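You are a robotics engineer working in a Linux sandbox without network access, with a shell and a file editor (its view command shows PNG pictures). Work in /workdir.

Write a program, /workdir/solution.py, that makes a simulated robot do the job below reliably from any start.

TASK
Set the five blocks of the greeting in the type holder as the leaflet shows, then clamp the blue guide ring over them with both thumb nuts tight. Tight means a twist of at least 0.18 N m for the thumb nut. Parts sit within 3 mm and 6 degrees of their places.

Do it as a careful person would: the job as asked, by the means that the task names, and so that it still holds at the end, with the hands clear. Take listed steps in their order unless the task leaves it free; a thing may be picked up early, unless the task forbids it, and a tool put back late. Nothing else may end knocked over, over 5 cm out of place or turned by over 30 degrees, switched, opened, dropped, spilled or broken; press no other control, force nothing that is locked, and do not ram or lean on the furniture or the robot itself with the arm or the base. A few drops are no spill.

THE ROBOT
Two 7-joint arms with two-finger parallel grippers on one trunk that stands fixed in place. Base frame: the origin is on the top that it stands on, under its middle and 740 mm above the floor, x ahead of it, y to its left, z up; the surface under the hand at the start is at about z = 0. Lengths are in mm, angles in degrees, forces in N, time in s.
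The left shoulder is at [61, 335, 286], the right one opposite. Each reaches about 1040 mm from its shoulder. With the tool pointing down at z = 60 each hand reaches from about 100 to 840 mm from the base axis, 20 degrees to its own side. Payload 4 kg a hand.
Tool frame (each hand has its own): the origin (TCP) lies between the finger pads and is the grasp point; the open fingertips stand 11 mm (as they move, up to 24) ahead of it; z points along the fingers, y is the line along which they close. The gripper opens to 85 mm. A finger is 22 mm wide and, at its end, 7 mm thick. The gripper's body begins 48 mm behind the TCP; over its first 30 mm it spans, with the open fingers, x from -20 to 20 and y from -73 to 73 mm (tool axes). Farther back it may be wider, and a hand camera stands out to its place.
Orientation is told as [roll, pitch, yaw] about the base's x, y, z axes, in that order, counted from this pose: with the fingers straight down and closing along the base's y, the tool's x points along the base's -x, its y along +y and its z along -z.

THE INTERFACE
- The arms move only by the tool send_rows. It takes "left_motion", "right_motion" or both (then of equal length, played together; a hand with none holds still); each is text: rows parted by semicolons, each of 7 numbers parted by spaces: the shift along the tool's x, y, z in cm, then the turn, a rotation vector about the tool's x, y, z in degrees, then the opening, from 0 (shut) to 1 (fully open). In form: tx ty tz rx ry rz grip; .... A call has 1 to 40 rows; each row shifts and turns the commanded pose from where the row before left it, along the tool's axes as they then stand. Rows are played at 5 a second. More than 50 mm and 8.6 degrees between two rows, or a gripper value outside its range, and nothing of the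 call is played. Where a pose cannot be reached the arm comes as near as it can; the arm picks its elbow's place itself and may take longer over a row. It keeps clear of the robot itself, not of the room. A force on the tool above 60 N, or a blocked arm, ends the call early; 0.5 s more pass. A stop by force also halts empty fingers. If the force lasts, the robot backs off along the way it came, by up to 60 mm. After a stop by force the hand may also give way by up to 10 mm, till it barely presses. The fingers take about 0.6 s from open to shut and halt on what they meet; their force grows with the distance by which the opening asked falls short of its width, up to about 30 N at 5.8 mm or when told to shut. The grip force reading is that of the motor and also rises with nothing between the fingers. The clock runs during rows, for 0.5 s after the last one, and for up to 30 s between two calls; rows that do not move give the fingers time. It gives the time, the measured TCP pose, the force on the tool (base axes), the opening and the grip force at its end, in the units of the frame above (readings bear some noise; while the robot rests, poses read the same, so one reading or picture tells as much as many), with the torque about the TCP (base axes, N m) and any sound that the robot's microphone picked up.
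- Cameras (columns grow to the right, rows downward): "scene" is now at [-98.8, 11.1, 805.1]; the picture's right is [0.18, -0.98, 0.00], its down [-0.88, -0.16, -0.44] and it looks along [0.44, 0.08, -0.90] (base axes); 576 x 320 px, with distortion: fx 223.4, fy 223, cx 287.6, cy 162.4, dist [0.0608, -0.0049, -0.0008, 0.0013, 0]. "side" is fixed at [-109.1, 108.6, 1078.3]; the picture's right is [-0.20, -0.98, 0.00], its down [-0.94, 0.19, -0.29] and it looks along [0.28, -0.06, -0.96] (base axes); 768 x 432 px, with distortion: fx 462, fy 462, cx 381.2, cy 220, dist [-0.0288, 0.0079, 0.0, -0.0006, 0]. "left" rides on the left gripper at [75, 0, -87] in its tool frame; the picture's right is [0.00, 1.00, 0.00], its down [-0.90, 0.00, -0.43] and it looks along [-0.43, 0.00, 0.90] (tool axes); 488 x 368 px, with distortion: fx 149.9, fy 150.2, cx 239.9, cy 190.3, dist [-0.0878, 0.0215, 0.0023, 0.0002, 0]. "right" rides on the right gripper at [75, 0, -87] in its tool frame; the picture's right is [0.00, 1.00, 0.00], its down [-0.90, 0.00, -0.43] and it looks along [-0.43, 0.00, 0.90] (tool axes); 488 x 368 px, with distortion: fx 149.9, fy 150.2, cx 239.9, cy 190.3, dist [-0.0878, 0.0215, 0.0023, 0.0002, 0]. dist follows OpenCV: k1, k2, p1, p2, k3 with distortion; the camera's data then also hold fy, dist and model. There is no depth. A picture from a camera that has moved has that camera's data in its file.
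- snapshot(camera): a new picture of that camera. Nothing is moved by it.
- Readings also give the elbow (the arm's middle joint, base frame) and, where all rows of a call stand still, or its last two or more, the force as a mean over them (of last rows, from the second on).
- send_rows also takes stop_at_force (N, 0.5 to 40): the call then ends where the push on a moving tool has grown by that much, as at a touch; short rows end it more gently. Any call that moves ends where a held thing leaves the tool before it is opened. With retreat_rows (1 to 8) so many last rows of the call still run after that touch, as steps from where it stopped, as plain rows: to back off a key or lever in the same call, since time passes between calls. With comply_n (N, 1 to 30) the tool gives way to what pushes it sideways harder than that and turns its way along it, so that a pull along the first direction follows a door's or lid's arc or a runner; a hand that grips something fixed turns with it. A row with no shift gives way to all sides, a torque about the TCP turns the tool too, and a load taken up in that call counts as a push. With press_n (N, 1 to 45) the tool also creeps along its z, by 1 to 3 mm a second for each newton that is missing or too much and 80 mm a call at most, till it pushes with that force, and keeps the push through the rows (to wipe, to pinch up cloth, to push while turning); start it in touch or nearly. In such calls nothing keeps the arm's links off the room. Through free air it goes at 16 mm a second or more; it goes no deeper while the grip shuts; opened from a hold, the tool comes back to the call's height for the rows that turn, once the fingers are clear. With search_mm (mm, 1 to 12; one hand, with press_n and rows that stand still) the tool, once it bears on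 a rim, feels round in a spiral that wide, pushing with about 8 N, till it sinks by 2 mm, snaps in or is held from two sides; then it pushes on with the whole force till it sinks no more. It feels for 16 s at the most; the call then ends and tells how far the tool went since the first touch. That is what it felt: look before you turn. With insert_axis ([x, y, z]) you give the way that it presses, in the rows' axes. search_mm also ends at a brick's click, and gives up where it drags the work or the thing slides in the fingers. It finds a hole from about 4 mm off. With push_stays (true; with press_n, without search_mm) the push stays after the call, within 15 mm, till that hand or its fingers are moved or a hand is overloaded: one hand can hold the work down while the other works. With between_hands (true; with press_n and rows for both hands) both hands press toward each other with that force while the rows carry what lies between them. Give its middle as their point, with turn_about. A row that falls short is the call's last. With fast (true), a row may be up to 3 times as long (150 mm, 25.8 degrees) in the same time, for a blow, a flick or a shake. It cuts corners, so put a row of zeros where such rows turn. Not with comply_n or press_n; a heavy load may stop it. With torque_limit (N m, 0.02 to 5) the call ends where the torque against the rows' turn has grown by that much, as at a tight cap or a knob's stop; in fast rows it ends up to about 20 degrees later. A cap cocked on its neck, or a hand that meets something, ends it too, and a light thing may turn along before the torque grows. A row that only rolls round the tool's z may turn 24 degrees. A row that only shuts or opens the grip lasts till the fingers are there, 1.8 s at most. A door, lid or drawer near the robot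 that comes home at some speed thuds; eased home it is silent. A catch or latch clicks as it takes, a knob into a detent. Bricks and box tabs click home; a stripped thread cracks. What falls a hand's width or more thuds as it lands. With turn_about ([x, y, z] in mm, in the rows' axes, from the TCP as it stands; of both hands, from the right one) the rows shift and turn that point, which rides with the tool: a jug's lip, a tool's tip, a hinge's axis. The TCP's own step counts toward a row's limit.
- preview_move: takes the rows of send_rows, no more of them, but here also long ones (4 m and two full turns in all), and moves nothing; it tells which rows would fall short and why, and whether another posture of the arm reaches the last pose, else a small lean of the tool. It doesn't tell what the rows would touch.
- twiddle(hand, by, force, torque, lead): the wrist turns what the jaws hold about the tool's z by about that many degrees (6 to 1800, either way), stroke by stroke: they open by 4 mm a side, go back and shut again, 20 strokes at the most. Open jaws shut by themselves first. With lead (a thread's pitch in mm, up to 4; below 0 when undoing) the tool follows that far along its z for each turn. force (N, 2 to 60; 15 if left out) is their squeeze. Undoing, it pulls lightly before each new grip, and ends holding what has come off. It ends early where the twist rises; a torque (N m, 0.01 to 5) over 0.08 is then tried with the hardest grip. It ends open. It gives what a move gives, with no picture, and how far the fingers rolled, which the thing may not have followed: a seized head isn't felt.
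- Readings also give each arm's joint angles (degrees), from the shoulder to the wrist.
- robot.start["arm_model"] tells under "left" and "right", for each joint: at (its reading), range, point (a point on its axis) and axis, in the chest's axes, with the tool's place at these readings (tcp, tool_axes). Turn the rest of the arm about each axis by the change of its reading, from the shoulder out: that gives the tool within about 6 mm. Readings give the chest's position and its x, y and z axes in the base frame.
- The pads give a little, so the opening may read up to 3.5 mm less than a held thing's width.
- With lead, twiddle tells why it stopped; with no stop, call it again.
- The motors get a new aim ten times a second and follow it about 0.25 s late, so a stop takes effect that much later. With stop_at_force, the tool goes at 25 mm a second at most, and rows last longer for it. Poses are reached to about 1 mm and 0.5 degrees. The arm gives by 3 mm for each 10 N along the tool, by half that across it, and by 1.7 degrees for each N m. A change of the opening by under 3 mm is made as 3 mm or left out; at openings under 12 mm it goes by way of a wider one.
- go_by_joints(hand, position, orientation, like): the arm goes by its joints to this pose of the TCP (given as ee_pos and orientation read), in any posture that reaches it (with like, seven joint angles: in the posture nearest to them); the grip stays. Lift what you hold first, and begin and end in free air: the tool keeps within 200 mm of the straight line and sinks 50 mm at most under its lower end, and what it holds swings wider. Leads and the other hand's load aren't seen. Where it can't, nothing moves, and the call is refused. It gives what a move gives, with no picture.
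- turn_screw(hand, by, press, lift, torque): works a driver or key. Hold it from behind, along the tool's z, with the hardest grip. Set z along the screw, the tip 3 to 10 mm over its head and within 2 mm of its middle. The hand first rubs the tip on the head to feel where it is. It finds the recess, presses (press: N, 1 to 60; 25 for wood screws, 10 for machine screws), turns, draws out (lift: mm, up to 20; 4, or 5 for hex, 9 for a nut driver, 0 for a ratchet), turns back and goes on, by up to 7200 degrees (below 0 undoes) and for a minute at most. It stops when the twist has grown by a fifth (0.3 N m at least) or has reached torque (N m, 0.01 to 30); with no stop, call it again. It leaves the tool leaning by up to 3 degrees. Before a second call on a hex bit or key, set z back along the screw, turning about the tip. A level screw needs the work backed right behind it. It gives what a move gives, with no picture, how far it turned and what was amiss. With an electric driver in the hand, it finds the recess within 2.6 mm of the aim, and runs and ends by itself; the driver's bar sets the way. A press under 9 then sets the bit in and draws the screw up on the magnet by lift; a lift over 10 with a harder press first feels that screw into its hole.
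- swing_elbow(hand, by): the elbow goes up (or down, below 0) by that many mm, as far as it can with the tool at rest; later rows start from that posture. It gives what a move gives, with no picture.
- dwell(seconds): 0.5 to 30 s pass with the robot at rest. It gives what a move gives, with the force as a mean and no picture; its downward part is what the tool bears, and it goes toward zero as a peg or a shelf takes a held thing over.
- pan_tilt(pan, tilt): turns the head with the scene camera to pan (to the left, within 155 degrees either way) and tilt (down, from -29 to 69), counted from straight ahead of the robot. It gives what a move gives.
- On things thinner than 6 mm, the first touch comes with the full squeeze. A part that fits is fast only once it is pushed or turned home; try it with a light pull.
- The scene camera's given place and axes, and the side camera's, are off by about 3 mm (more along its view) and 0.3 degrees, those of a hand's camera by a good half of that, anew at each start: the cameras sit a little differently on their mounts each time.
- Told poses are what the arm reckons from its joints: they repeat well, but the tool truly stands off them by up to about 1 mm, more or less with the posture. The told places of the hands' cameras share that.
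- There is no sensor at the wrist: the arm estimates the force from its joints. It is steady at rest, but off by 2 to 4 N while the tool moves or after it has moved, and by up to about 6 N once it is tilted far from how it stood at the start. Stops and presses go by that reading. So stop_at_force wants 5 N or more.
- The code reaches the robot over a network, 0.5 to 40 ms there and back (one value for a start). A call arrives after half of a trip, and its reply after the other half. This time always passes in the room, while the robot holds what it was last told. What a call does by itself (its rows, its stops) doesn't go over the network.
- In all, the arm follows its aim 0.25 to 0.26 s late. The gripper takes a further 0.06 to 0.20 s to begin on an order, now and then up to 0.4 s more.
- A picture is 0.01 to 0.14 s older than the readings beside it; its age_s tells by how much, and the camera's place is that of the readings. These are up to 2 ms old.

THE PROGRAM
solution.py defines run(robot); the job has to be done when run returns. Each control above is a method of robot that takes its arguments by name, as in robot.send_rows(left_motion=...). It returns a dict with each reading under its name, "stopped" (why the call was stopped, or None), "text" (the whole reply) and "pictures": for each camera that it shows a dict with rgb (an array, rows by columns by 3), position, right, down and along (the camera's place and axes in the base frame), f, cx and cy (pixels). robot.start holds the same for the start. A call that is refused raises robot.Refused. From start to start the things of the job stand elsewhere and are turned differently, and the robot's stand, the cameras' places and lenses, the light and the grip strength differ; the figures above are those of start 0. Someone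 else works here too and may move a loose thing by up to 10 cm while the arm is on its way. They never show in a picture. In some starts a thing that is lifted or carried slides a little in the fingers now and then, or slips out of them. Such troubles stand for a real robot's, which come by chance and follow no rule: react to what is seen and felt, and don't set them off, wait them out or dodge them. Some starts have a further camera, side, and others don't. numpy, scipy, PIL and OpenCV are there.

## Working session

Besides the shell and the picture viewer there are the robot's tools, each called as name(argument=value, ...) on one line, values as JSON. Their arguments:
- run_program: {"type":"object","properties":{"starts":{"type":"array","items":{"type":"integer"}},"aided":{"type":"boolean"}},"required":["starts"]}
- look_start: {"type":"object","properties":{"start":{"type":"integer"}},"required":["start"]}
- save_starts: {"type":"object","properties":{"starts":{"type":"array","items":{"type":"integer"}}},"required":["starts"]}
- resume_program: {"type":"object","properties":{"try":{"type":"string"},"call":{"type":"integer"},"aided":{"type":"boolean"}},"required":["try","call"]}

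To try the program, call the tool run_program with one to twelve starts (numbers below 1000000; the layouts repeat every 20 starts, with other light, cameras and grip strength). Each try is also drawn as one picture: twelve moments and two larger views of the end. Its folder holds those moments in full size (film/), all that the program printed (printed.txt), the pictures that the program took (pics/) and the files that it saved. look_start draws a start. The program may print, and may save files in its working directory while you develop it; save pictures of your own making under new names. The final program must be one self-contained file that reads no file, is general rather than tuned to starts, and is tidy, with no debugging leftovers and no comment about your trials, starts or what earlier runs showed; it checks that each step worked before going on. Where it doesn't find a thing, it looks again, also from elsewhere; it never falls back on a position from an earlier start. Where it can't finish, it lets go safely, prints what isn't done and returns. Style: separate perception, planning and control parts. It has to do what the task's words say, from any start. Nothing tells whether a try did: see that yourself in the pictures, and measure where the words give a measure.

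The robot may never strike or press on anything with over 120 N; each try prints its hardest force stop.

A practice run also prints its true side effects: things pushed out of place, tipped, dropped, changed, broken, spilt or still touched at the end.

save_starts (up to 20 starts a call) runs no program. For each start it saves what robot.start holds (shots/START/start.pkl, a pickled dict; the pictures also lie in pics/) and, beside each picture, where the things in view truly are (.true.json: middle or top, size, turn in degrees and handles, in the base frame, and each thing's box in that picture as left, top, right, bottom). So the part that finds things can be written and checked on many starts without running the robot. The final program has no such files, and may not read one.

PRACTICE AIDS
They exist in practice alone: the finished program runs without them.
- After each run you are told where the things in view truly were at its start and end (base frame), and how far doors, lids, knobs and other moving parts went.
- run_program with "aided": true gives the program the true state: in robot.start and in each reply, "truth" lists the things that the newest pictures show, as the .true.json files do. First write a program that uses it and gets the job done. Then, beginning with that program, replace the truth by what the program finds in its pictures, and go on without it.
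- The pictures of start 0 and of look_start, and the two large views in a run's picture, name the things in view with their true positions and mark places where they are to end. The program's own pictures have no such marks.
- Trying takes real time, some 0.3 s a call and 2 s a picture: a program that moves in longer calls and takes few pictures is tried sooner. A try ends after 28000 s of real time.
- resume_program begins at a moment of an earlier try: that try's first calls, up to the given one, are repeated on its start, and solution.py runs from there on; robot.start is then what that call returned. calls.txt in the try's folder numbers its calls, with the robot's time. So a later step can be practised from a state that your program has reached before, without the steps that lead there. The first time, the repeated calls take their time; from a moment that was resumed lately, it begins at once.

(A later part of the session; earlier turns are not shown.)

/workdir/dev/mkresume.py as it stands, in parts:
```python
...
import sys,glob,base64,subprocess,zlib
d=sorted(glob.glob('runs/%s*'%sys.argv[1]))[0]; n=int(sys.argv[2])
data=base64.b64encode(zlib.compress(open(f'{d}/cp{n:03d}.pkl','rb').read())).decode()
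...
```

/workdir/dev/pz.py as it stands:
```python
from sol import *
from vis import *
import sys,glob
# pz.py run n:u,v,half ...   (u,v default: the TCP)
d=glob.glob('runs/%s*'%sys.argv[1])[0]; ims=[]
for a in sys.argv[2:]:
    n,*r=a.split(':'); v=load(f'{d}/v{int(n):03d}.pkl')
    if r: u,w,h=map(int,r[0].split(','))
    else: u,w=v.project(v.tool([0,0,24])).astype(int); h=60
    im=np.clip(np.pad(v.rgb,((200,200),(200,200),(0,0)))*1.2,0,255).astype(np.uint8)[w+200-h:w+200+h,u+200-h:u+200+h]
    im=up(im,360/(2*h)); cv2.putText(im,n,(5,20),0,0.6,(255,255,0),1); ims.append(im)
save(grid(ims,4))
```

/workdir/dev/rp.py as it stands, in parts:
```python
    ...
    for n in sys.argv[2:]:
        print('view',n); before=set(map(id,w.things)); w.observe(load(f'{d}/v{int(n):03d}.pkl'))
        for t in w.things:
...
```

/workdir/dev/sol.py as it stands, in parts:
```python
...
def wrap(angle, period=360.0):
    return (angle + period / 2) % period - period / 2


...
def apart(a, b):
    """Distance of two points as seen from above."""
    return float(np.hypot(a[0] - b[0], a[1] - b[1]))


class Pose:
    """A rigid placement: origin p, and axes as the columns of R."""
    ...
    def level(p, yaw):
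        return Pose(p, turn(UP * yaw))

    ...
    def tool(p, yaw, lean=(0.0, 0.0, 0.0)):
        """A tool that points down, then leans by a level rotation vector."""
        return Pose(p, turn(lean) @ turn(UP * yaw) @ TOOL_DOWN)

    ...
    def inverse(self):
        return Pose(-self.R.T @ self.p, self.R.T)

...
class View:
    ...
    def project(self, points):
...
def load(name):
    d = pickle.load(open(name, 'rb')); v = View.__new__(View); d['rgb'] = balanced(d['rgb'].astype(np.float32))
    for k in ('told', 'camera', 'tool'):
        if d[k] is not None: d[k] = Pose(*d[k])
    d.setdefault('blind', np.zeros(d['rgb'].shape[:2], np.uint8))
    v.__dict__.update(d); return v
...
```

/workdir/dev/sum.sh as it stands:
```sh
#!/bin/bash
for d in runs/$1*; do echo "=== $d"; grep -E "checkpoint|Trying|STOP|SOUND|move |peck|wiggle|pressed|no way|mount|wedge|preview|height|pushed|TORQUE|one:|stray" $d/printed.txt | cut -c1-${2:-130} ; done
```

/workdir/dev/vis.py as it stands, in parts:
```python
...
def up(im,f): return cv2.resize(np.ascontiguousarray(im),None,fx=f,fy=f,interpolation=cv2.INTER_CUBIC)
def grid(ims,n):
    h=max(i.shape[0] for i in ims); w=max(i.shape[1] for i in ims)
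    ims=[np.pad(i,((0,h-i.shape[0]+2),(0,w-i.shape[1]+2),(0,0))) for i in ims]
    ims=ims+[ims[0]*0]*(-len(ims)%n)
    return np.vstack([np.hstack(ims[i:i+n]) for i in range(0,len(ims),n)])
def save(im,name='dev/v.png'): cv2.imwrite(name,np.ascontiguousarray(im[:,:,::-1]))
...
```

```bash
cd /workdir; dev/sum.sh 016 140 | grep -v TORQUE | sed 's/; the commanded pose is now the measured one//' | head -230
```

```text
=== runs/016_start16
== checkpoint 21 ['a'] real 28
   [47] mount [-2.65  0.74  3.49 -0.08 -0.28  0.03] [281.06 485.16   0.08] yaw 156.00 tilt 0.06 0.97 518
   [47] move a left True [534.29 340.86  11.5 ] yaw 23.70 tilt 0.00 [291.82 465.03  17.56] yaw 156.00 tilt 0.06
   [65] height 6.0 [ 2.1 -1.7  6. ]
   [66] pushed [-0.7 -0.   7.2] [-1.1, 3.9, 0.9]
== checkpoint 72 ['have'] real 112
   [88] move have left True [418.03 206.56  11.52] yaw 177.71 tilt 0.00 [274.76 474.92  17.81] yaw 155.81 tilt 0.01
   [100] STOP stopped in row 4 (left hand): the held thing left the tool
Trying again: stopped in row 4 (left hand): the held thing left the tool
Not done: have, heart, day, lovely, ring, nut, nut (have not found)
=== runs/016_start7
== checkpoint 28 ['a'] real 46
   [38] mount [-1.35  0.25  1.88 -0.1  -0.1  -0.16] [381.67 293.59   0.03] yaw 45.19 tilt 0.04 0.97 589
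   [38] move a left True [516.24 282.43  11.48] yaw -92.66 tilt 0.00 [359.06 290.69  17.54] yaw 45.19 tilt 0.04
   [42] move a left True [514.92 282.5   11.48] yaw 92.62 tilt 0.00 [359.36 290.77  17.37] yaw 45.16 tilt 0.01
   [60] height 7.5 [ 1.8 -2.3  7.5]
   [61] pushed [ 0.7 -0.7  8.6] [4.1, 2.3, -2.2]
== checkpoint 67 ['have'] real 106
   [67] move have left True [514.81 430.51  11.51] yaw -86.16 tilt 0.01 [377.75 310.08  17.61] yaw 45.17 tilt 0.02
Trying again: the have has slid in the fingers
   [93] move have left True [319.83 161.27  11.5 ] yaw -29.51 tilt 0.00 [378.35 309.77  17.52] yaw 45.30 tilt 0.00
   [109] height 16.5 [ 1.4 -1.5 16.5]
   [112] height 6.0 [ 1.  -2.1  6. ]
   [113] pushed [ 0.8 -1.   7.4] [3.9, -0.2, -1.9]
== checkpoint 119 ['heart'] real 209
   [119] move heart left True [618.41 432.55  11.49] yaw 72.65 tilt 0.00 [380.58 273.28  17.58] yaw 44.99 tilt 0.01
   [137] height 6.3 [2.  2.2 6.3]
   [138] pushed [ 1.1 -2.4  7.2] [3.0, 4.4, -0.5]
== checkpoint 144 ['day'] real 248
   [144] move day left True [605.21 549.75  11.51] yaw 122.50 tilt 0.00 [399.69 292.05  17.81] yaw 45.23 tilt 0.02
   [160] height 16.7 [ 1.8  2.  16.7]
   [163] height 6.3 [1.  0.7 6.3]
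   [164] pushed [ 1.2 -0.7  6.9] [1.2, 3.5, -1.2]
== checkpoint 170 ['lovely'] real 292
   [170] move lovely left True [511.31 552.74  11.5 ] yaw 58.75 tilt 0.01 [381.51 293.75  17.73] yaw 45.33 tilt 0.03
   [188] wedge True 1.9
   [191] height 21.4 [-0.1 -1.6 21.4]
   [193] height 12.5 [-0.3 -1.4 12.5]
   [202] pressed -0.4
== checkpoint 205 ['ring'] real 356
   [215] move ring left True [175.71 158.48  17.45] yaw -119.65 tilt 0.41 [381.69 293.58  29.88] yaw 45.28 tilt 0.02
   [232] STOP stopped in row 12 (left hand): the held thing left the tool
Trying again: stopped in row 12 (left hand): the held thing left the tool
   [241] move ring left True [388.76 285.69  28.84] yaw -96.02 tilt 13.56 [381.69 293.28  30.23] yaw 45.19 tilt 0.05
Trying again: the grip on the ring is not as wide as it should be
   [255] move ring left True [388.59 285.81  28.68] yaw -96.02 tilt 13.21 [381.57 293.32  29.89] yaw 45.18 tilt 0.02
   [265] move ring left True [388.03 280.08  28.75] yaw -87.60 tilt 13.97 [381.65 293.39  30.09] yaw 45.18 tilt 0.01
Trying again: the grip on the ring is not as wide as it should be
   [280] move ring left True [388.17 279.96  28.48] yaw -87.60 tilt 13.92 [381.79 293.33  29.79] yaw 45.15 tilt 0.02
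   [290] move ring left True [413.35 269.01  25.58] yaw 95.09 tilt 20.43 [381.69 293.6   30.08] yaw -134.87 tilt 0.04
   [294] move ring left True [428.97 279.23  24.92] yaw 102.79 tilt 17.03 [381.82 294.04  29.86] yaw -135.26 tilt 0.04
   [315] peck (0, 0) [-0.2 -0.4 13.8 -0.4 -0.4  0.3]
   [318] peck (0.6, 0) [ 0.7  0.1 14.8 -0.  -0.   0.3]
   [321] peck (-0.6, 0) [-0.5 -0.7 14.3 -0.1  0.   0.3]
   [325] peck (0, 0.6) [ 1.6 -0.4  6.2 -0.3 -0.8  0.3]
   [328] wiggle (0.6, 0) [ 1.3  0.2  6.3 -0.4 -0.3  0.6]
   [331] wiggle (-0.6, 0) [ 1.1 -0.2  6.7 -0.2 -0.2  0.7]
   [334] wiggle (0, 0.6) [ 1.6 -0.3  6.7 -0.2 -0.3  0.3]
   [337] wiggle (0, -0.6) [ 1.4  0.4  6.8 -0.2 -0.2  0.7]
   [340] wiggle (0.9, 0.9) [ 1.6  0.3  6.7 -0.2 -0.4  0.5]
   [343] wiggle (-0.9, -0.9) [ 0.7 -0.5  6.3 -0.4 -0.5  0.8]
   [346] wiggle (0.9, -0.9) [ 1.2  0.8  6.4 -0.3 -0.3  0.7]
   [349] wiggle (-0.9, 0.9) [ 0.5 -1.   5.3  0.   0.2  0.4]
Trying again: the ring does not go down over the blocks
   [353] STOP stopped in row 9 (left hand): the held thing left the tool
Trying again: stopped in row 9 (left hand): the held thing left the tool
   [357] move ring left True [389.49 416.1   19.6 ] yaw -112.05 tilt 0.39 [381.63 293.58  30.18] yaw -134.83 tilt 0.01
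   [376] peck (0, 0) [ 0.3  0.1 -0.5  0.  -0.  -0.1]
== checkpoint 382 ['nut'] real 675
   [382] move nut left True [452.63 378.99   7.48] yaw -0.00 tilt 0.02 [424.09 336.39  37.52] yaw -0.18 tilt 0.00
   [392] STOP stopped in row 5 (left hand): the held thing left the tool
Trying again: stopped in row 5 (left hand): the held thing left the tool
   [392] move nut left True [409.13 458.32   7.45] yaw -0.00 tilt 0.01 [338.97 251.81  37.52] yaw -90.18 tilt 0.00
   [412] peck (0, 0) [ 0.   0.1 13.6 -0.2 -0.1  0.1]
   [415] peck (0.6, 0) [ 0.9 -0.6 13.8 -0.2 -0.1  0.1]
   [418] peck (-0.6, 0) [-0.9  0.5 13.6 -0.2 -0.1  0.1]
   [421] peck (0, 0.6) [ 0.  -0.4 13.6 -0.2 -0.1  0.1]
   [424] peck (0, -0.6) [ 0.4  0.6 13.5 -0.2 -0.1  0.1]
   [427] peck (0.9, 0.9) [ 0.8 -1.3  6.4 -0.  -0.1  0. ]
   [430] STOP the twist at the wrist rose to the torque asked for
   [437] pressed 0.2
== checkpoint 440 ['nut'] real 1087
Not done: nut (nut not found)
=== runs/016_start8
== checkpoint 24 ['a'] real 39
   [35] mount [-0.68 -2.09  1.56 -0.06 -0.41 -0.  ] [347.25 284.06   0.04] yaw 137.71 tilt 0.11 0.9 551
   [35] move a right False [251.86 421.37  11.51] yaw -62.70 tilt 0.01 [220.  260.   11.5] yaw -62.70 tilt 0.00
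   [57] move a right True [219.34 261.    11.5 ] yaw -63.71 tilt 0.00 [351.17 261.57  17.5 ] yaw 137.71 tilt 0.11
   [73] height 5.5 [ 2.2 -1.4  5.5]
   [74] pushed [-0.5  1.   5.5] [1.2, 3.0, -0.3]
== checkpoint 80 ['have'] real 138
   [80] move have right True [446.6  123.96  11.49] yaw 3.85 tilt 0.01 [331.4  279.48  17.5 ] yaw 137.85 tilt 0.01
   [98] height 14.6 [ 2.4 -1.6 14.6]
   [101] height 14.6 [ 2.1 -1.7 14.6]
Trying again: a block caught on the pocket's rim
   [114] move have right True [257.25 218.7   11.51] yaw 59.30 tilt 0.00 [331.18 279.63  17.26] yaw 137.78 tilt 0.04
   [131] height 16.7 [ 2.  -1.1 16.7]
   [134] height 5.6 [-1.2 -1.5  5.6]
   [135] pushed [-1.3 -0.3  6. ] [1.2, 3.4, 0.0]
== checkpoint 141 ['heart'] real 246
   [141] move heart right False [504.72 334.67  11.47] yaw 58.70 tilt 0.01 [460.  160.   11.5] yaw 58.70 tilt 0.00
   [147] move heart right False [571.87 345.85  11.5 ] yaw 51.25 tilt 0.00 [460.  160.   11.5] yaw 51.25 tilt 0.00
   [169] move heart right True [458.56 162.16  11.5 ] yaw 50.47 tilt 0.00 [368.61 284.47  18.16] yaw 137.75 tilt 0.04
   [185] height 6.0 [2.8 2.2 6. ]
   [186] pushed [ 0.5 -1.   5.9] [-1.9, 0.2, 2.9]
== checkpoint 192 ['day'] real 326
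   [194] move day right True [394.24  47.61  11.5 ] yaw -23.56 tilt 0.00 [348.27 302.32  17.53] yaw 137.89 tilt 0.04
   [213] height 16.4 [ 2.1  2.3 16.4]
   [215] height 5.9 [1.1 1.7 5.9]
   [216] pushed [ 1.  -1.   5.9] [-4.3, 0.0, 4.0]
== checkpoint 222 ['lovely'] real 379
   [222] move lovely right True [379.98 150.97  11.44] yaw -130.73 tilt 0.03 [347.1  284.06  17.67] yaw 137.77 tilt 0.03
   [240] wedge False 5.4
   [243] height 21.6 [ 0.4  1.4 21.6]
   [245] height 14.9 [ 0.1 -0.2 14.9]
   [247] height 14.7 [ 0.6 -0.4 14.7]
   [250] height 14.7 [-0.2 -0.1 14.7]
   [252] height 14.9 [ 1.2 -0.2 14.9]
   [254] height 14.7 [-1.3 -0.  14.7]
   [256] height 14.5 [ 0.5  0.  14.5]
   [258] height 14.7 [-0.6 -0.  14.7]
   [260] height 14.7 [ 1.8 -0.1 14.7]
   [262] height 14.8 [-2.1 -0.  14.8]
Trying again: the last block caught on the pocket's rim
   [275] move lovely right True [259.17 201.15  11.5 ] yaw 149.43 tilt 0.00 [347.36 283.82  17.06] yaw 137.79 tilt 0.07
   [292] wedge False 5.6
   [295] height 22.5 [ 0.1  1.8 22.5]
   [297] height 12.5 [-0.3 -0.  12.5]
   [305] pressed 0.4
== checkpoint 308 ['ring'] real 545
   [308] move ring right True [234.99 -26.72  16.4 ] yaw -140.60 tilt 0.47 [347.22 284.27  29.82] yaw -42.28 tilt 0.02
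   [329] peck (0, 0) [-0.3  0.7  4.5 -0.1 -0.2  0. ]
   [332] wiggle (0.6, 0) [-1.2  0.8  4.2 -0.1 -0.3 -0.1]
   [335] wiggle (-0.6, 0) [-0.2  0.5  4.   0.3 -0.3  0. ]
   [338] wiggle (0, 0.6) [-0.9  0.5  3.7  0.1 -0.3  0. ]
   [341] wiggle (0, -0.6) [-1.1  0.5  3.5  0.3 -0.5  0. ]
   [344] wiggle (0.9, 0.9) [-0.4  1.3  3.7  0.2 -0.  -0.1]
   [347] wiggle (-0.9, -0.9) [-0.9 -0.3  3.6  0.5 -0.2  0. ]
   [350] wiggle (0.9, -0.9) [-1.  -0.2  4.   0.4  0.1  0. ]
   [353] wiggle (-0.9, 0.9) [ 0.1  0.   4.1  0.3 -0.   0.2]
Trying again: the ring does not go down over the blocks
   [359] STOP stopped in row 9 (right hand): the held thing left the tool
Trying again: stopped in row 9 (right hand): the held thing left the tool
   [365] move ring right True [178.94 197.49   4.54] yaw -90.59 tilt 0.32 [347.52 283.53  30.17] yaw -42.19 tilt 0.01
Trying again: the ring has slid in the fingers
   [395] move ring right True [180.16 191.67   5.4 ] yaw -85.99 tilt 0.91 [347.27 283.86  29.97] yaw -42.38 tilt 0.03
   [399] move ring right True [180.23 191.66   4.49] yaw -85.39 tilt 0.49 [347.27 283.86  29.97] yaw -42.38 tilt 0.03
Trying again: the ring has slid in the fingers
   [428] move ring right True [180.01 193.68   4.82] yaw -97.84 tilt 0.43 [347.32 283.79  30.05] yaw -42.30 tilt 0.03
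   [432] move ring right True [179.93 193.49   4.68] yaw -97.71 tilt 0.56 [347.32 283.79  30.05] yaw 137.70 tilt 0.03
   [436] move ring right True [179.94 193.62   5.46] yaw -97.63 tilt 1.03 [347.37 283.89  29.68] yaw -42.14 tilt 0.04
   [440] move ring right True [179.95 193.52   4.75] yaw -97.80 tilt 0.42 [347.37 283.89  29.68] yaw -42.14 tilt 0.04
   [460] peck (0, 0) [ 0.   0.9  3.1  0.3 -0.6  0.1]
   [463] wiggle (0.6, 0) [-0.7  1.2  2.3  0.2 -0.2  0.3]
   [465] wiggle (-0.6, 0) [ 0.3  1.3  1.7  0.2 -0.   0.2]
== checkpoint 471 ['nut'] real 875
   [471] move nut right True [282.67 117.44   7.47] yaw 0.00 tilt 0.00 [391.73 244.12  37.74] yaw 2.99 tilt 0.00
   [496] peck (0, 0) [ 1.1  0.9  7.3  0.5 -0.1  0.1]
   [499] STOP it turns too hard, or the strokes slip, at about 0.27 N m
Not done: nut, nut (a nut does not come tight)
=== runs/016_start9
== checkpoint 24 ['a'] real 34
   [34] mount [-2.15 -0.81  2.13  0.02 -0.04  0.  ] [269.98 230.42   0.04] yaw 1.54 tilt 0.06 0.98 593
   [34] move a left False [208.94 599.09  11.5 ] yaw 165.70 tilt 0.00 [400.  200.   11.5] yaw 165.70 tilt 0.00
   [58] move a right True [399.39 200.76  11.5 ] yaw -14.53 tilt 0.00 [251.62 243.95  17.54] yaw 1.54 tilt 0.06
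   [66] move a right True [401.6  199.71  11.5 ] yaw 166.78 tilt 0.00 [251.62 243.95  17.54] yaw 1.54 tilt 0.06
   [82] height 6.3 [ 1.9 -2.3  6.3]
   [83] pushed [-0.5  0.8  6.2] [0.9, -1.8, 2.3]
== checkpoint 89 ['have'] real 158
   [89] move have right True [277.9  139.91  11.51] yaw -155.68 tilt 0.02 [278.67 244.7   17.65] yaw 1.47 tilt 0.02
   [105] height 16.0 [ 1.  -2.2 16. ]
   [108] height 6.0 [-0.6 -2.6  6. ]
   [109] pushed [-0.6  0.   6.5] [5.0, -4.3, 2.0]
== checkpoint 115 ['heart'] real 206
   [115] move heart right False [242.09 402.6   11.48] yaw -145.45 tilt 0.01 [140.  260.   11.5] yaw -175.45 tilt 0.00
   [137] move heart right True [139.84 259.93  11.5 ] yaw -175.55 tilt 0.00 [255.13 216.07  17.51] yaw 1.54 tilt 0.02
   [156] height 5.8 [2.1 2.6 5.8]
   [157] pushed [ 0.  -0.2  5.7] [2.1, 2.8, 0.6]
== checkpoint 163 ['day'] real 297
   [165] move day right True [217.19 337.3   11.4 ] yaw 169.66 tilt 0.06 [282.02 216.77  17.47] yaw 1.42 tilt 0.02
   [182] height 16.3 [ 1.6  1.9 16.3]
   [184] height 5.4 [-0.4  2.   5.4]
   [185] pushed [-0.4  0.4  5.4] [3.4, 0.8, 1.2]
== checkpoint 191 ['lovely'] real 344
   [191] move lovely right False [342.32 345.94  11.35] yaw -51.34 tilt 0.07 [420.  200.   11.5] yaw -51.34 tilt 0.00
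   [213] move lovely right True [421.5  200.43  11.5 ] yaw -51.02 tilt 0.00 [270.05 230.37  17.89] yaw 1.47 tilt 0.01
   [232] wedge True 2.3
   [235] height 21.3 [ 0.5  1.  21.3]
   [237] height 12.0 [-0.4 -0.  12. ]
   [245] pressed -0.1
== checkpoint 248 ['ring'] real 431
   [248] move ring right True [385.86  78.44  17.63] yaw -67.26 tilt 0.35 [270.07 230.49  30.14] yaw -178.44 tilt 0.01
   [267] peck (0, 0) [ 0.1  0.9  1.1 -0.1  0.4  0.2]
== checkpoint 273 ['nut'] real 478
   [273] move nut right True [132.01 134.57   7.48] yaw 0.00 tilt 0.00 [210.22 228.99  37.73] yaw 1.47 tilt 0.00
   [295] peck (0, 0) [-0.3  0.4  6.9  0.2  0.2  0.1]
   [298] STOP the twist at the wrist rose to the torque asked for
   [304] pressed 0.6
== checkpoint 307 ['nut'] real 840
   [307] move nut right True [477.38 227.52   7.49] yaw -0.00 tilt 0.00 [330.05 232.    37.73] yaw 1.49 tilt 0.01
   [326] peck (0, 0) [-0.5  0.2  6.8 -0.1  0.  -0.1]
   [331] STOP the twist at the wrist rose to the torque asked for
   [333] STOP the twist at the wrist rose to the torque asked for
   [335] STOP the twist at the wrist rose to the torque asked for
   [337] STOP the twist at the wrist rose to the torque asked for
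   [351] pressed 0.6
Done: the greeting is set, and the ring is clamped with both nuts tight.
```

```bash
cd /workdir; ls runs/016_start8/v*.pkl | tr -d 'a-z./_' | sed 's/^0168//' | tr '\n' ' '; python3 dev/pz.py 016_start8 80 141 192 222 237 275 302 308 324 365 2>&1 | tail -1
```

```text
009 012 015 018 021 024 029 032 035 039 049 052 054 057 061 070 075 077 080 084 093 106 109 111 114 118 127 136 138 141 145 151 161 164 166 169 173 182 187 189 192 198 209 217 219 222 226 236 267 270 272 275 279 288 298 300 308 312 321 358 365 369 379 382 387 390 392 395 399 403 412 415 420 423 425 428 432 436 440 444 453 466 468 471 475 484 487 FileNotFoundError: [Errno 2] No such file or directory: 'runs/016_start8/v237.pkl'
```

```bash
cd /workdir; cat > dev/ph.py <<'EOF'
from sol import *
from vis import *
import sys,glob
# ph.py run n ... : zoom on the true holder (or name given as n:name[:half])
d=sorted(glob.glob('runs/%s*'%sys.argv[1]))[0]; ims=[]
for a in sys.argv[2:]:
    n,*r=a.split(':'); v=load(f'{d}/v{int(n):03d}.pkl'); name=r[0] if r else 'holder'; h=int(r[1]) if len(r)>1 else 70
    t=[t for t in v.truth if name in t['name']]
    c=min(t,key=lambda t:apart(t['centre'],v.tool.p))['centre'] if t else v.tool([0,0,24])
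    u,w=np.clip(v.project(np.array(c,float)),-100,600).astype(int)
    im=np.clip(np.pad(v.rgb,((400,400),(400,400),(0,0)))*1.25,0,255).astype(np.uint8)[w+400-h:w+400+h,u+400-h:u+400+h]
    im=up(im,360/(2*h)); cv2.putText(im,n,(5,20),0,0.6,(255,255,0),1); ims.append(im)
save(grid(ims,4))
EOF
python3 dev/ph.py 016_start8 222 236 308 321 365 379 412 453 466 471 484 487
```

```text
(no output)
```

View /workdir/dev/v.png

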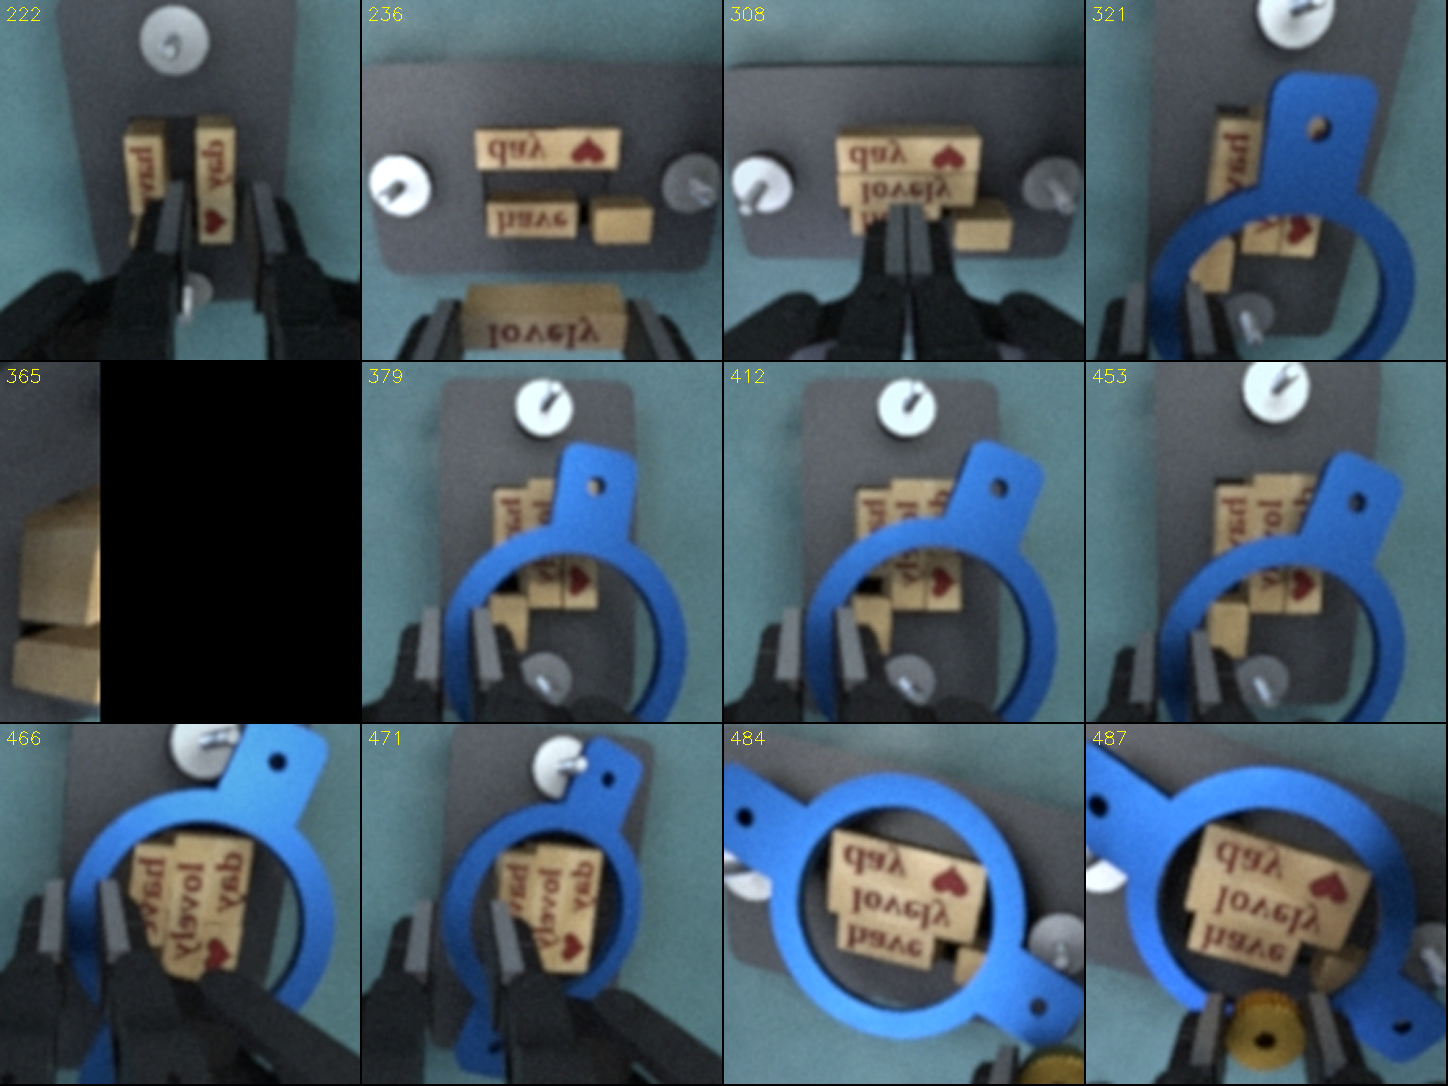

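```bash
cd /workdir; python3 dev/ph.py 016_start8 77:short:50 80:short:50 93:short:50 106 114 127:short:50 136:short:50 138:short:50 141:short:50 182:short:50 187:short:50 209:short:50; python3 - <<'EOF'
import sys; sys.path.insert(0,'dev')
from sol import *
import glob
for f in sorted(glob.glob('runs/016_start8/v*.pkl'))[10:36]:
    v=load(f); H=[t for t in v.truth if 'holder' in t['name']]
    if not H: continue
    H=Pose.level(H[0]['centre'],H[0]['yaw']+180)
    print(f[-7:-4],[(t['name'][:4],H.inverse()(t['centre']).round(1),t['centre'][2],wrap(t['yaw']-H.yaw).round(),t['tilt']) for t in v.truth if 'block' in t['name'] and apart(t['centre'],H.p)<60])
EOF
sed -n '/checkpoint 80/,/checkpoint 141/p' runs/016_start8/printed.txt | grep -v "track\|identify"
```

```text
049 []
052 []
054 []
057 []
061 []
== checkpoint 80 ['have'] real 138
   [80] move have right True [446.6  123.96  11.49] yaw 3.85 tilt 0.01 [331.4  279.48  17.5 ] yaw 137.85 tilt 0.01
   [84] view [445. 123.  78.]
   [84] sureness have 0.69
   [87] grip have 13.9 [-0.8 -0.7 -0.1  0.1  0.3 -0.5]
   [88] in hand have [ 1.87  0.37  0.    0.    0.   -0.23] 0.111
   [93] view [358. 254.  90.]
   [93] holder fit [347.35 283.93   0.1 ] yaw 137.68 tilt 0.04 0.94 152 37
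   [93] in hand have [ 1.2  -0.05  0.01 -0.    0.   -0.68] 0.187
   [95] settle [ 0.18 -0.61 -5.06 -0.26  0.01 -0.03]
   [98] height 14.6 [ 2.4 -1.6 14.6]
   [101] height 14.6 [ 2.1 -1.7 14.6]
Trying again: a block caught on the pocket's rim
   [106] view [257. 218.  91.]
   [106] holder fit [347.19 283.9   -0.58] yaw 137.77 tilt 0.04 0.95 199 33
   [106] sureness lovely 1.48
   [108] set down have 8.9
   [109] view [257. 217.  45.]
   [109] peek before release 13.9 [0.1, -0.5, 1.4]
   [111] view [257. 218.  45.]
   [111] peek after release 18.8 [0.3, 0.5, 0.0]
   [114] view [257. 217.  78.]
   [114] holder fit [347.24 283.95  -0.26] yaw 137.78 tilt 0.04 0.93 184 32
   [114] sureness lovely 1.53
   [114] sureness have 0.17
   [114] move have right True [257.25 218.7   11.51] yaw 59.30 tilt 0.00 [331.18 279.63  17.26] yaw 137.78 tilt 0.04
   [118] view [256. 218.  78.]
   [118] holder fit [347.36 283.81  -0.29] yaw 137.76 tilt 0.04 0.91 180 32
   [118] sureness lovely 1.57
   [118] sureness have 0.36
   [121] grip have 13.9 [-1.4  0.  -0.6 -0.1  0.4  0. ]
   [122] in hand have [ 1.72  0.51  0.01  0.    0.   -0.95] 0.125
   [127] view [357. 254.  88.]
   [127] holder fit [347.18 283.88   0.29] yaw 137.63 tilt 0.02 0.94 145 36
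   [127] in hand have [ 0.48  0.1  -0.   -0.    0.   -0.2 ] 0.116
   [130] settle [ 0.92  0.2   0.2  -0.13  0.15 -0.13]
   [131] height 16.7 [ 2.  -1.1 16.7]
   [134] height 5.6 [-1.2 -1.5  5.6]
   [135] pushed [-1.3 -0.3  6. ] [1.2, 3.4, 0.0]
   [136] view [333. 277.  42.]
   [136] peek before release 13.9 [1.2, 3.4, 0.0]
   [138] view [333. 277.  42.]
   [138] peek after release 18.8 [-0.9, 0.2, 0.1]
   [141] view [332. 275.  78.]
   [141] holder fit [347.08 283.89   0.21] yaw 137.70 tilt 0.01 0.94 113 35
== checkpoint 141 ['heart'] real 246Traceback (most recent call last):
  File "<stdin>", line 8, in <module>
AttributeError: 'float' object has no attribute 'round'
```

View /workdir/dev/v.png

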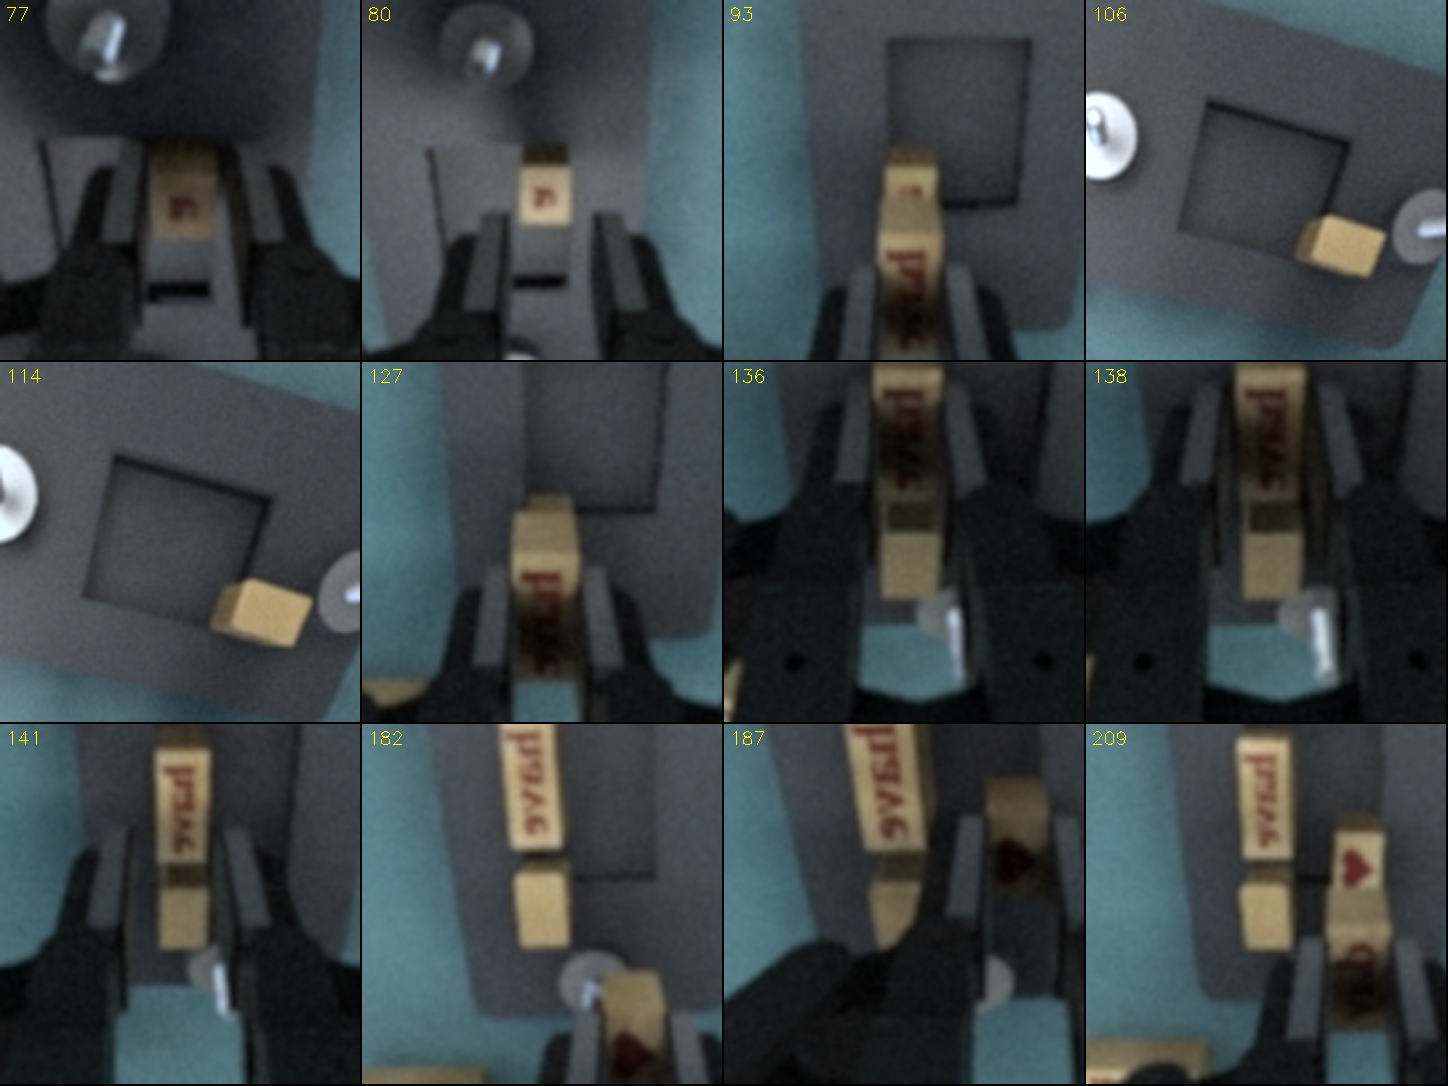

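```bash
cd /workdir; ls runs/016_start8/pics | head -30 | tr '\n' ' '; echo; sed -n '/checkpoint 67/,/checkpoint 119/p' runs/016_start7/printed.txt | grep -v "track\|identify" | head -24; grep -E "in hand|grip " runs/016_start7/printed.txt | sed -n '16,60p'
```

```text
000_left.json 000_left.png 000_right.json 000_right.png 000_scene.json 000_scene.png 000_side.json 000_side.png 006_scene.json 006_scene.png 007_side.json 007_side.png 011_left.json 011_left.png 014_left.json 014_left.png 017_left.json 017_left.png 021_left.json 021_left.png 025_left.json 025_left.png 029_left.json 029_left.png 036_right.json 036_right.png 039_right.json 039_right.png 043_right.json 043_right.png 
== checkpoint 67 ['have'] real 106
   [67] move have left True [514.81 430.51  11.51] yaw -86.16 tilt 0.01 [377.75 310.08  17.61] yaw 45.17 tilt 0.02
   [71] view [517. 432.  78.]
   [71] holder fit [381.72 294.09   0.15] yaw 45.23 tilt 0.01 0.99 71 15
   [71] sureness have 1.2
   [71] sureness heart 1.67
   [74] grip have 14.0 [ 1.1 -0.3 -0.4  0.  -0.1  0.1]
   [75] in hand have [ 1.02  0.7   0.02  0.   -0.   -0.06] 0.126
   [80] view [352. 287.  90.]
   [80] holder fit [381.49 293.79   0.06] yaw 45.17 tilt 0.01 0.95 148 37
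   [80] in hand have [ 1.35  0.02  0.01 -0.    0.    0.22] 0.126
Trying again: the have has slid in the fingers
   [85] view [319. 162.  90.]
   [85] holder fit [381.95 293.72   0.21] yaw 45.25 tilt 0.01 0.96 113 24
   [87] set down have 1.3
   [88] view [319. 162.  38.]
   [88] peek before release 14.0 [-0.8, 0.4, 1.8]
   [90] view [319. 162.  37.]
   [90] peek after release 18.7 [-0.8, 0.3, 1.3]
   [93] view [319. 163.  79.]
   [93] holder fit [381.97 293.52   0.02] yaw 45.30 tilt 0.00 0.93 110 23
   [93] sureness have 0.93
   [93] move have left True [319.83 161.27  11.5 ] yaw -29.51 tilt 0.00 [378.35 309.77  17.52] yaw 45.30 tilt 0.00
   [97] view [319. 162.  78.]
   [177] grip lovely 54.4 [ 0.6  0.   1.  -0.1  0.4  0.2]
   [178] in hand lovely [ 0.96  0.63  0.03 -0.   -0.01 -0.08] 0.136
   [183] in hand lovely [-0.53  0.01  0.06 -0.   -0.01  0.56] 0.145
   [222] grip ring 9.4 [ 0.5  0.3  1.2 -0.  -0.2 -0.3]
   [223] in hand ring [ 6.68  0.85 -1.28  0.01  0.87  0.04] 0.708
   [228] in hand ring [3.43 0.01 4.36 7.39 2.1  2.77] 0.781
   [252] grip ring 8.6 [ 1.1  0.5  0.5 -0.  -0.1 -0.1]
Trying again: the grip on the ring is not as wide as it should be
   [277] grip ring 8.6 [ 1.8  0.7  1.8 -0.1 -0.4  0.3]
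Trying again: the grip on the ring is not as wide as it should be
   [302] grip ring 10.4 [ 0.7  0.3  0.1 -0.   0.1  0.3]
   [303] in hand ring [ -0.76   0.43  -0.   -12.96 -10.78   2.02] 0.648
   [308] in hand ring [-0.11  0.24  0.28  0.17 -1.04  0.01] 0.659
   [364] grip ring 11.2 [-0.3  0.3 -0.5 -0.1 -0.1  0.1]
   [365] in hand ring [ 0.53  0.84  0.12 -0.62 -0.47 -0.87] 1.0
   [370] in hand ring [ 0.06 -0.22 -0.25  0.12  0.3   0.06] 0.957
   [389] grip nut 25.2 [-0.4  0.4  0.2 -0.   0.   0.1]
   [390] in hand nut [ 1.5   0.86  0.03  0.    0.   -0.  ] 0.112
   [399] grip nut 25.2 [ 0.2 -0.  -0.5 -0.   0.2 -0.1]
   [400] in hand nut [-0.07  0.47  0.01  0.    0.   -0.  ] 0.144
   [405] in hand nut [-0.06  0.4   0.03  0.    0.   -0.  ] 0.107
```

```bash
cd /workdir; ls; wc -l src/*; cat build.sh; ls dev; ls backup
```

```text
__pycache__
backup
build.sh
dev
pics
runs
shots
solution.py
src
start0
   155 src/a_base.py
   330 src/b_view.py
   277 src/c_block.py
   151 src/d_scene.py
   245 src/e_world.py
   235 src/f_plan.py
   222 src/g_grasp.py
   176 src/m_arm.py
   141 src/n_cell.py
   278 src/o_skills.py
   155 src/z_job.py
  2365 total
#!/bin/bash
# usage: build.sh            the final file
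#        build.sh dev [exp]  with logging, and an experiment's run() at the end
if [ "$1" = dev ]; then shift; cat src/[a-z]_*.py dev/dbg.py "$@" > solution.py; else cat src/[a-z]_*.py | grep -v '#dbg$' > solution.py; fi
cat src/[a-z]_*.py dev/dbg.py > dev/sol.py
python3 -m py_compile solution.py
_resume.py
dbg.py
exp3.py
exp4.py
exp5.py
exp6.py
exp7.py
exp8.py
exp9.py
expc.py
faces.pkl
geo.py
geo2.py
glyphs.txt
lib0.py
mkglyph.py
mkresume.py
ph.py
pv.py
pz.py
rp.py
scenes0.png
scenes1.png
sol.py
sum.sh
t1.py
t2.py
t3.py
t4.py
t5.py
t6.py
t7.py
t8.py
tab.py
truth.py
v.png
v2.png
vis.py
src_2043
src_262017
```

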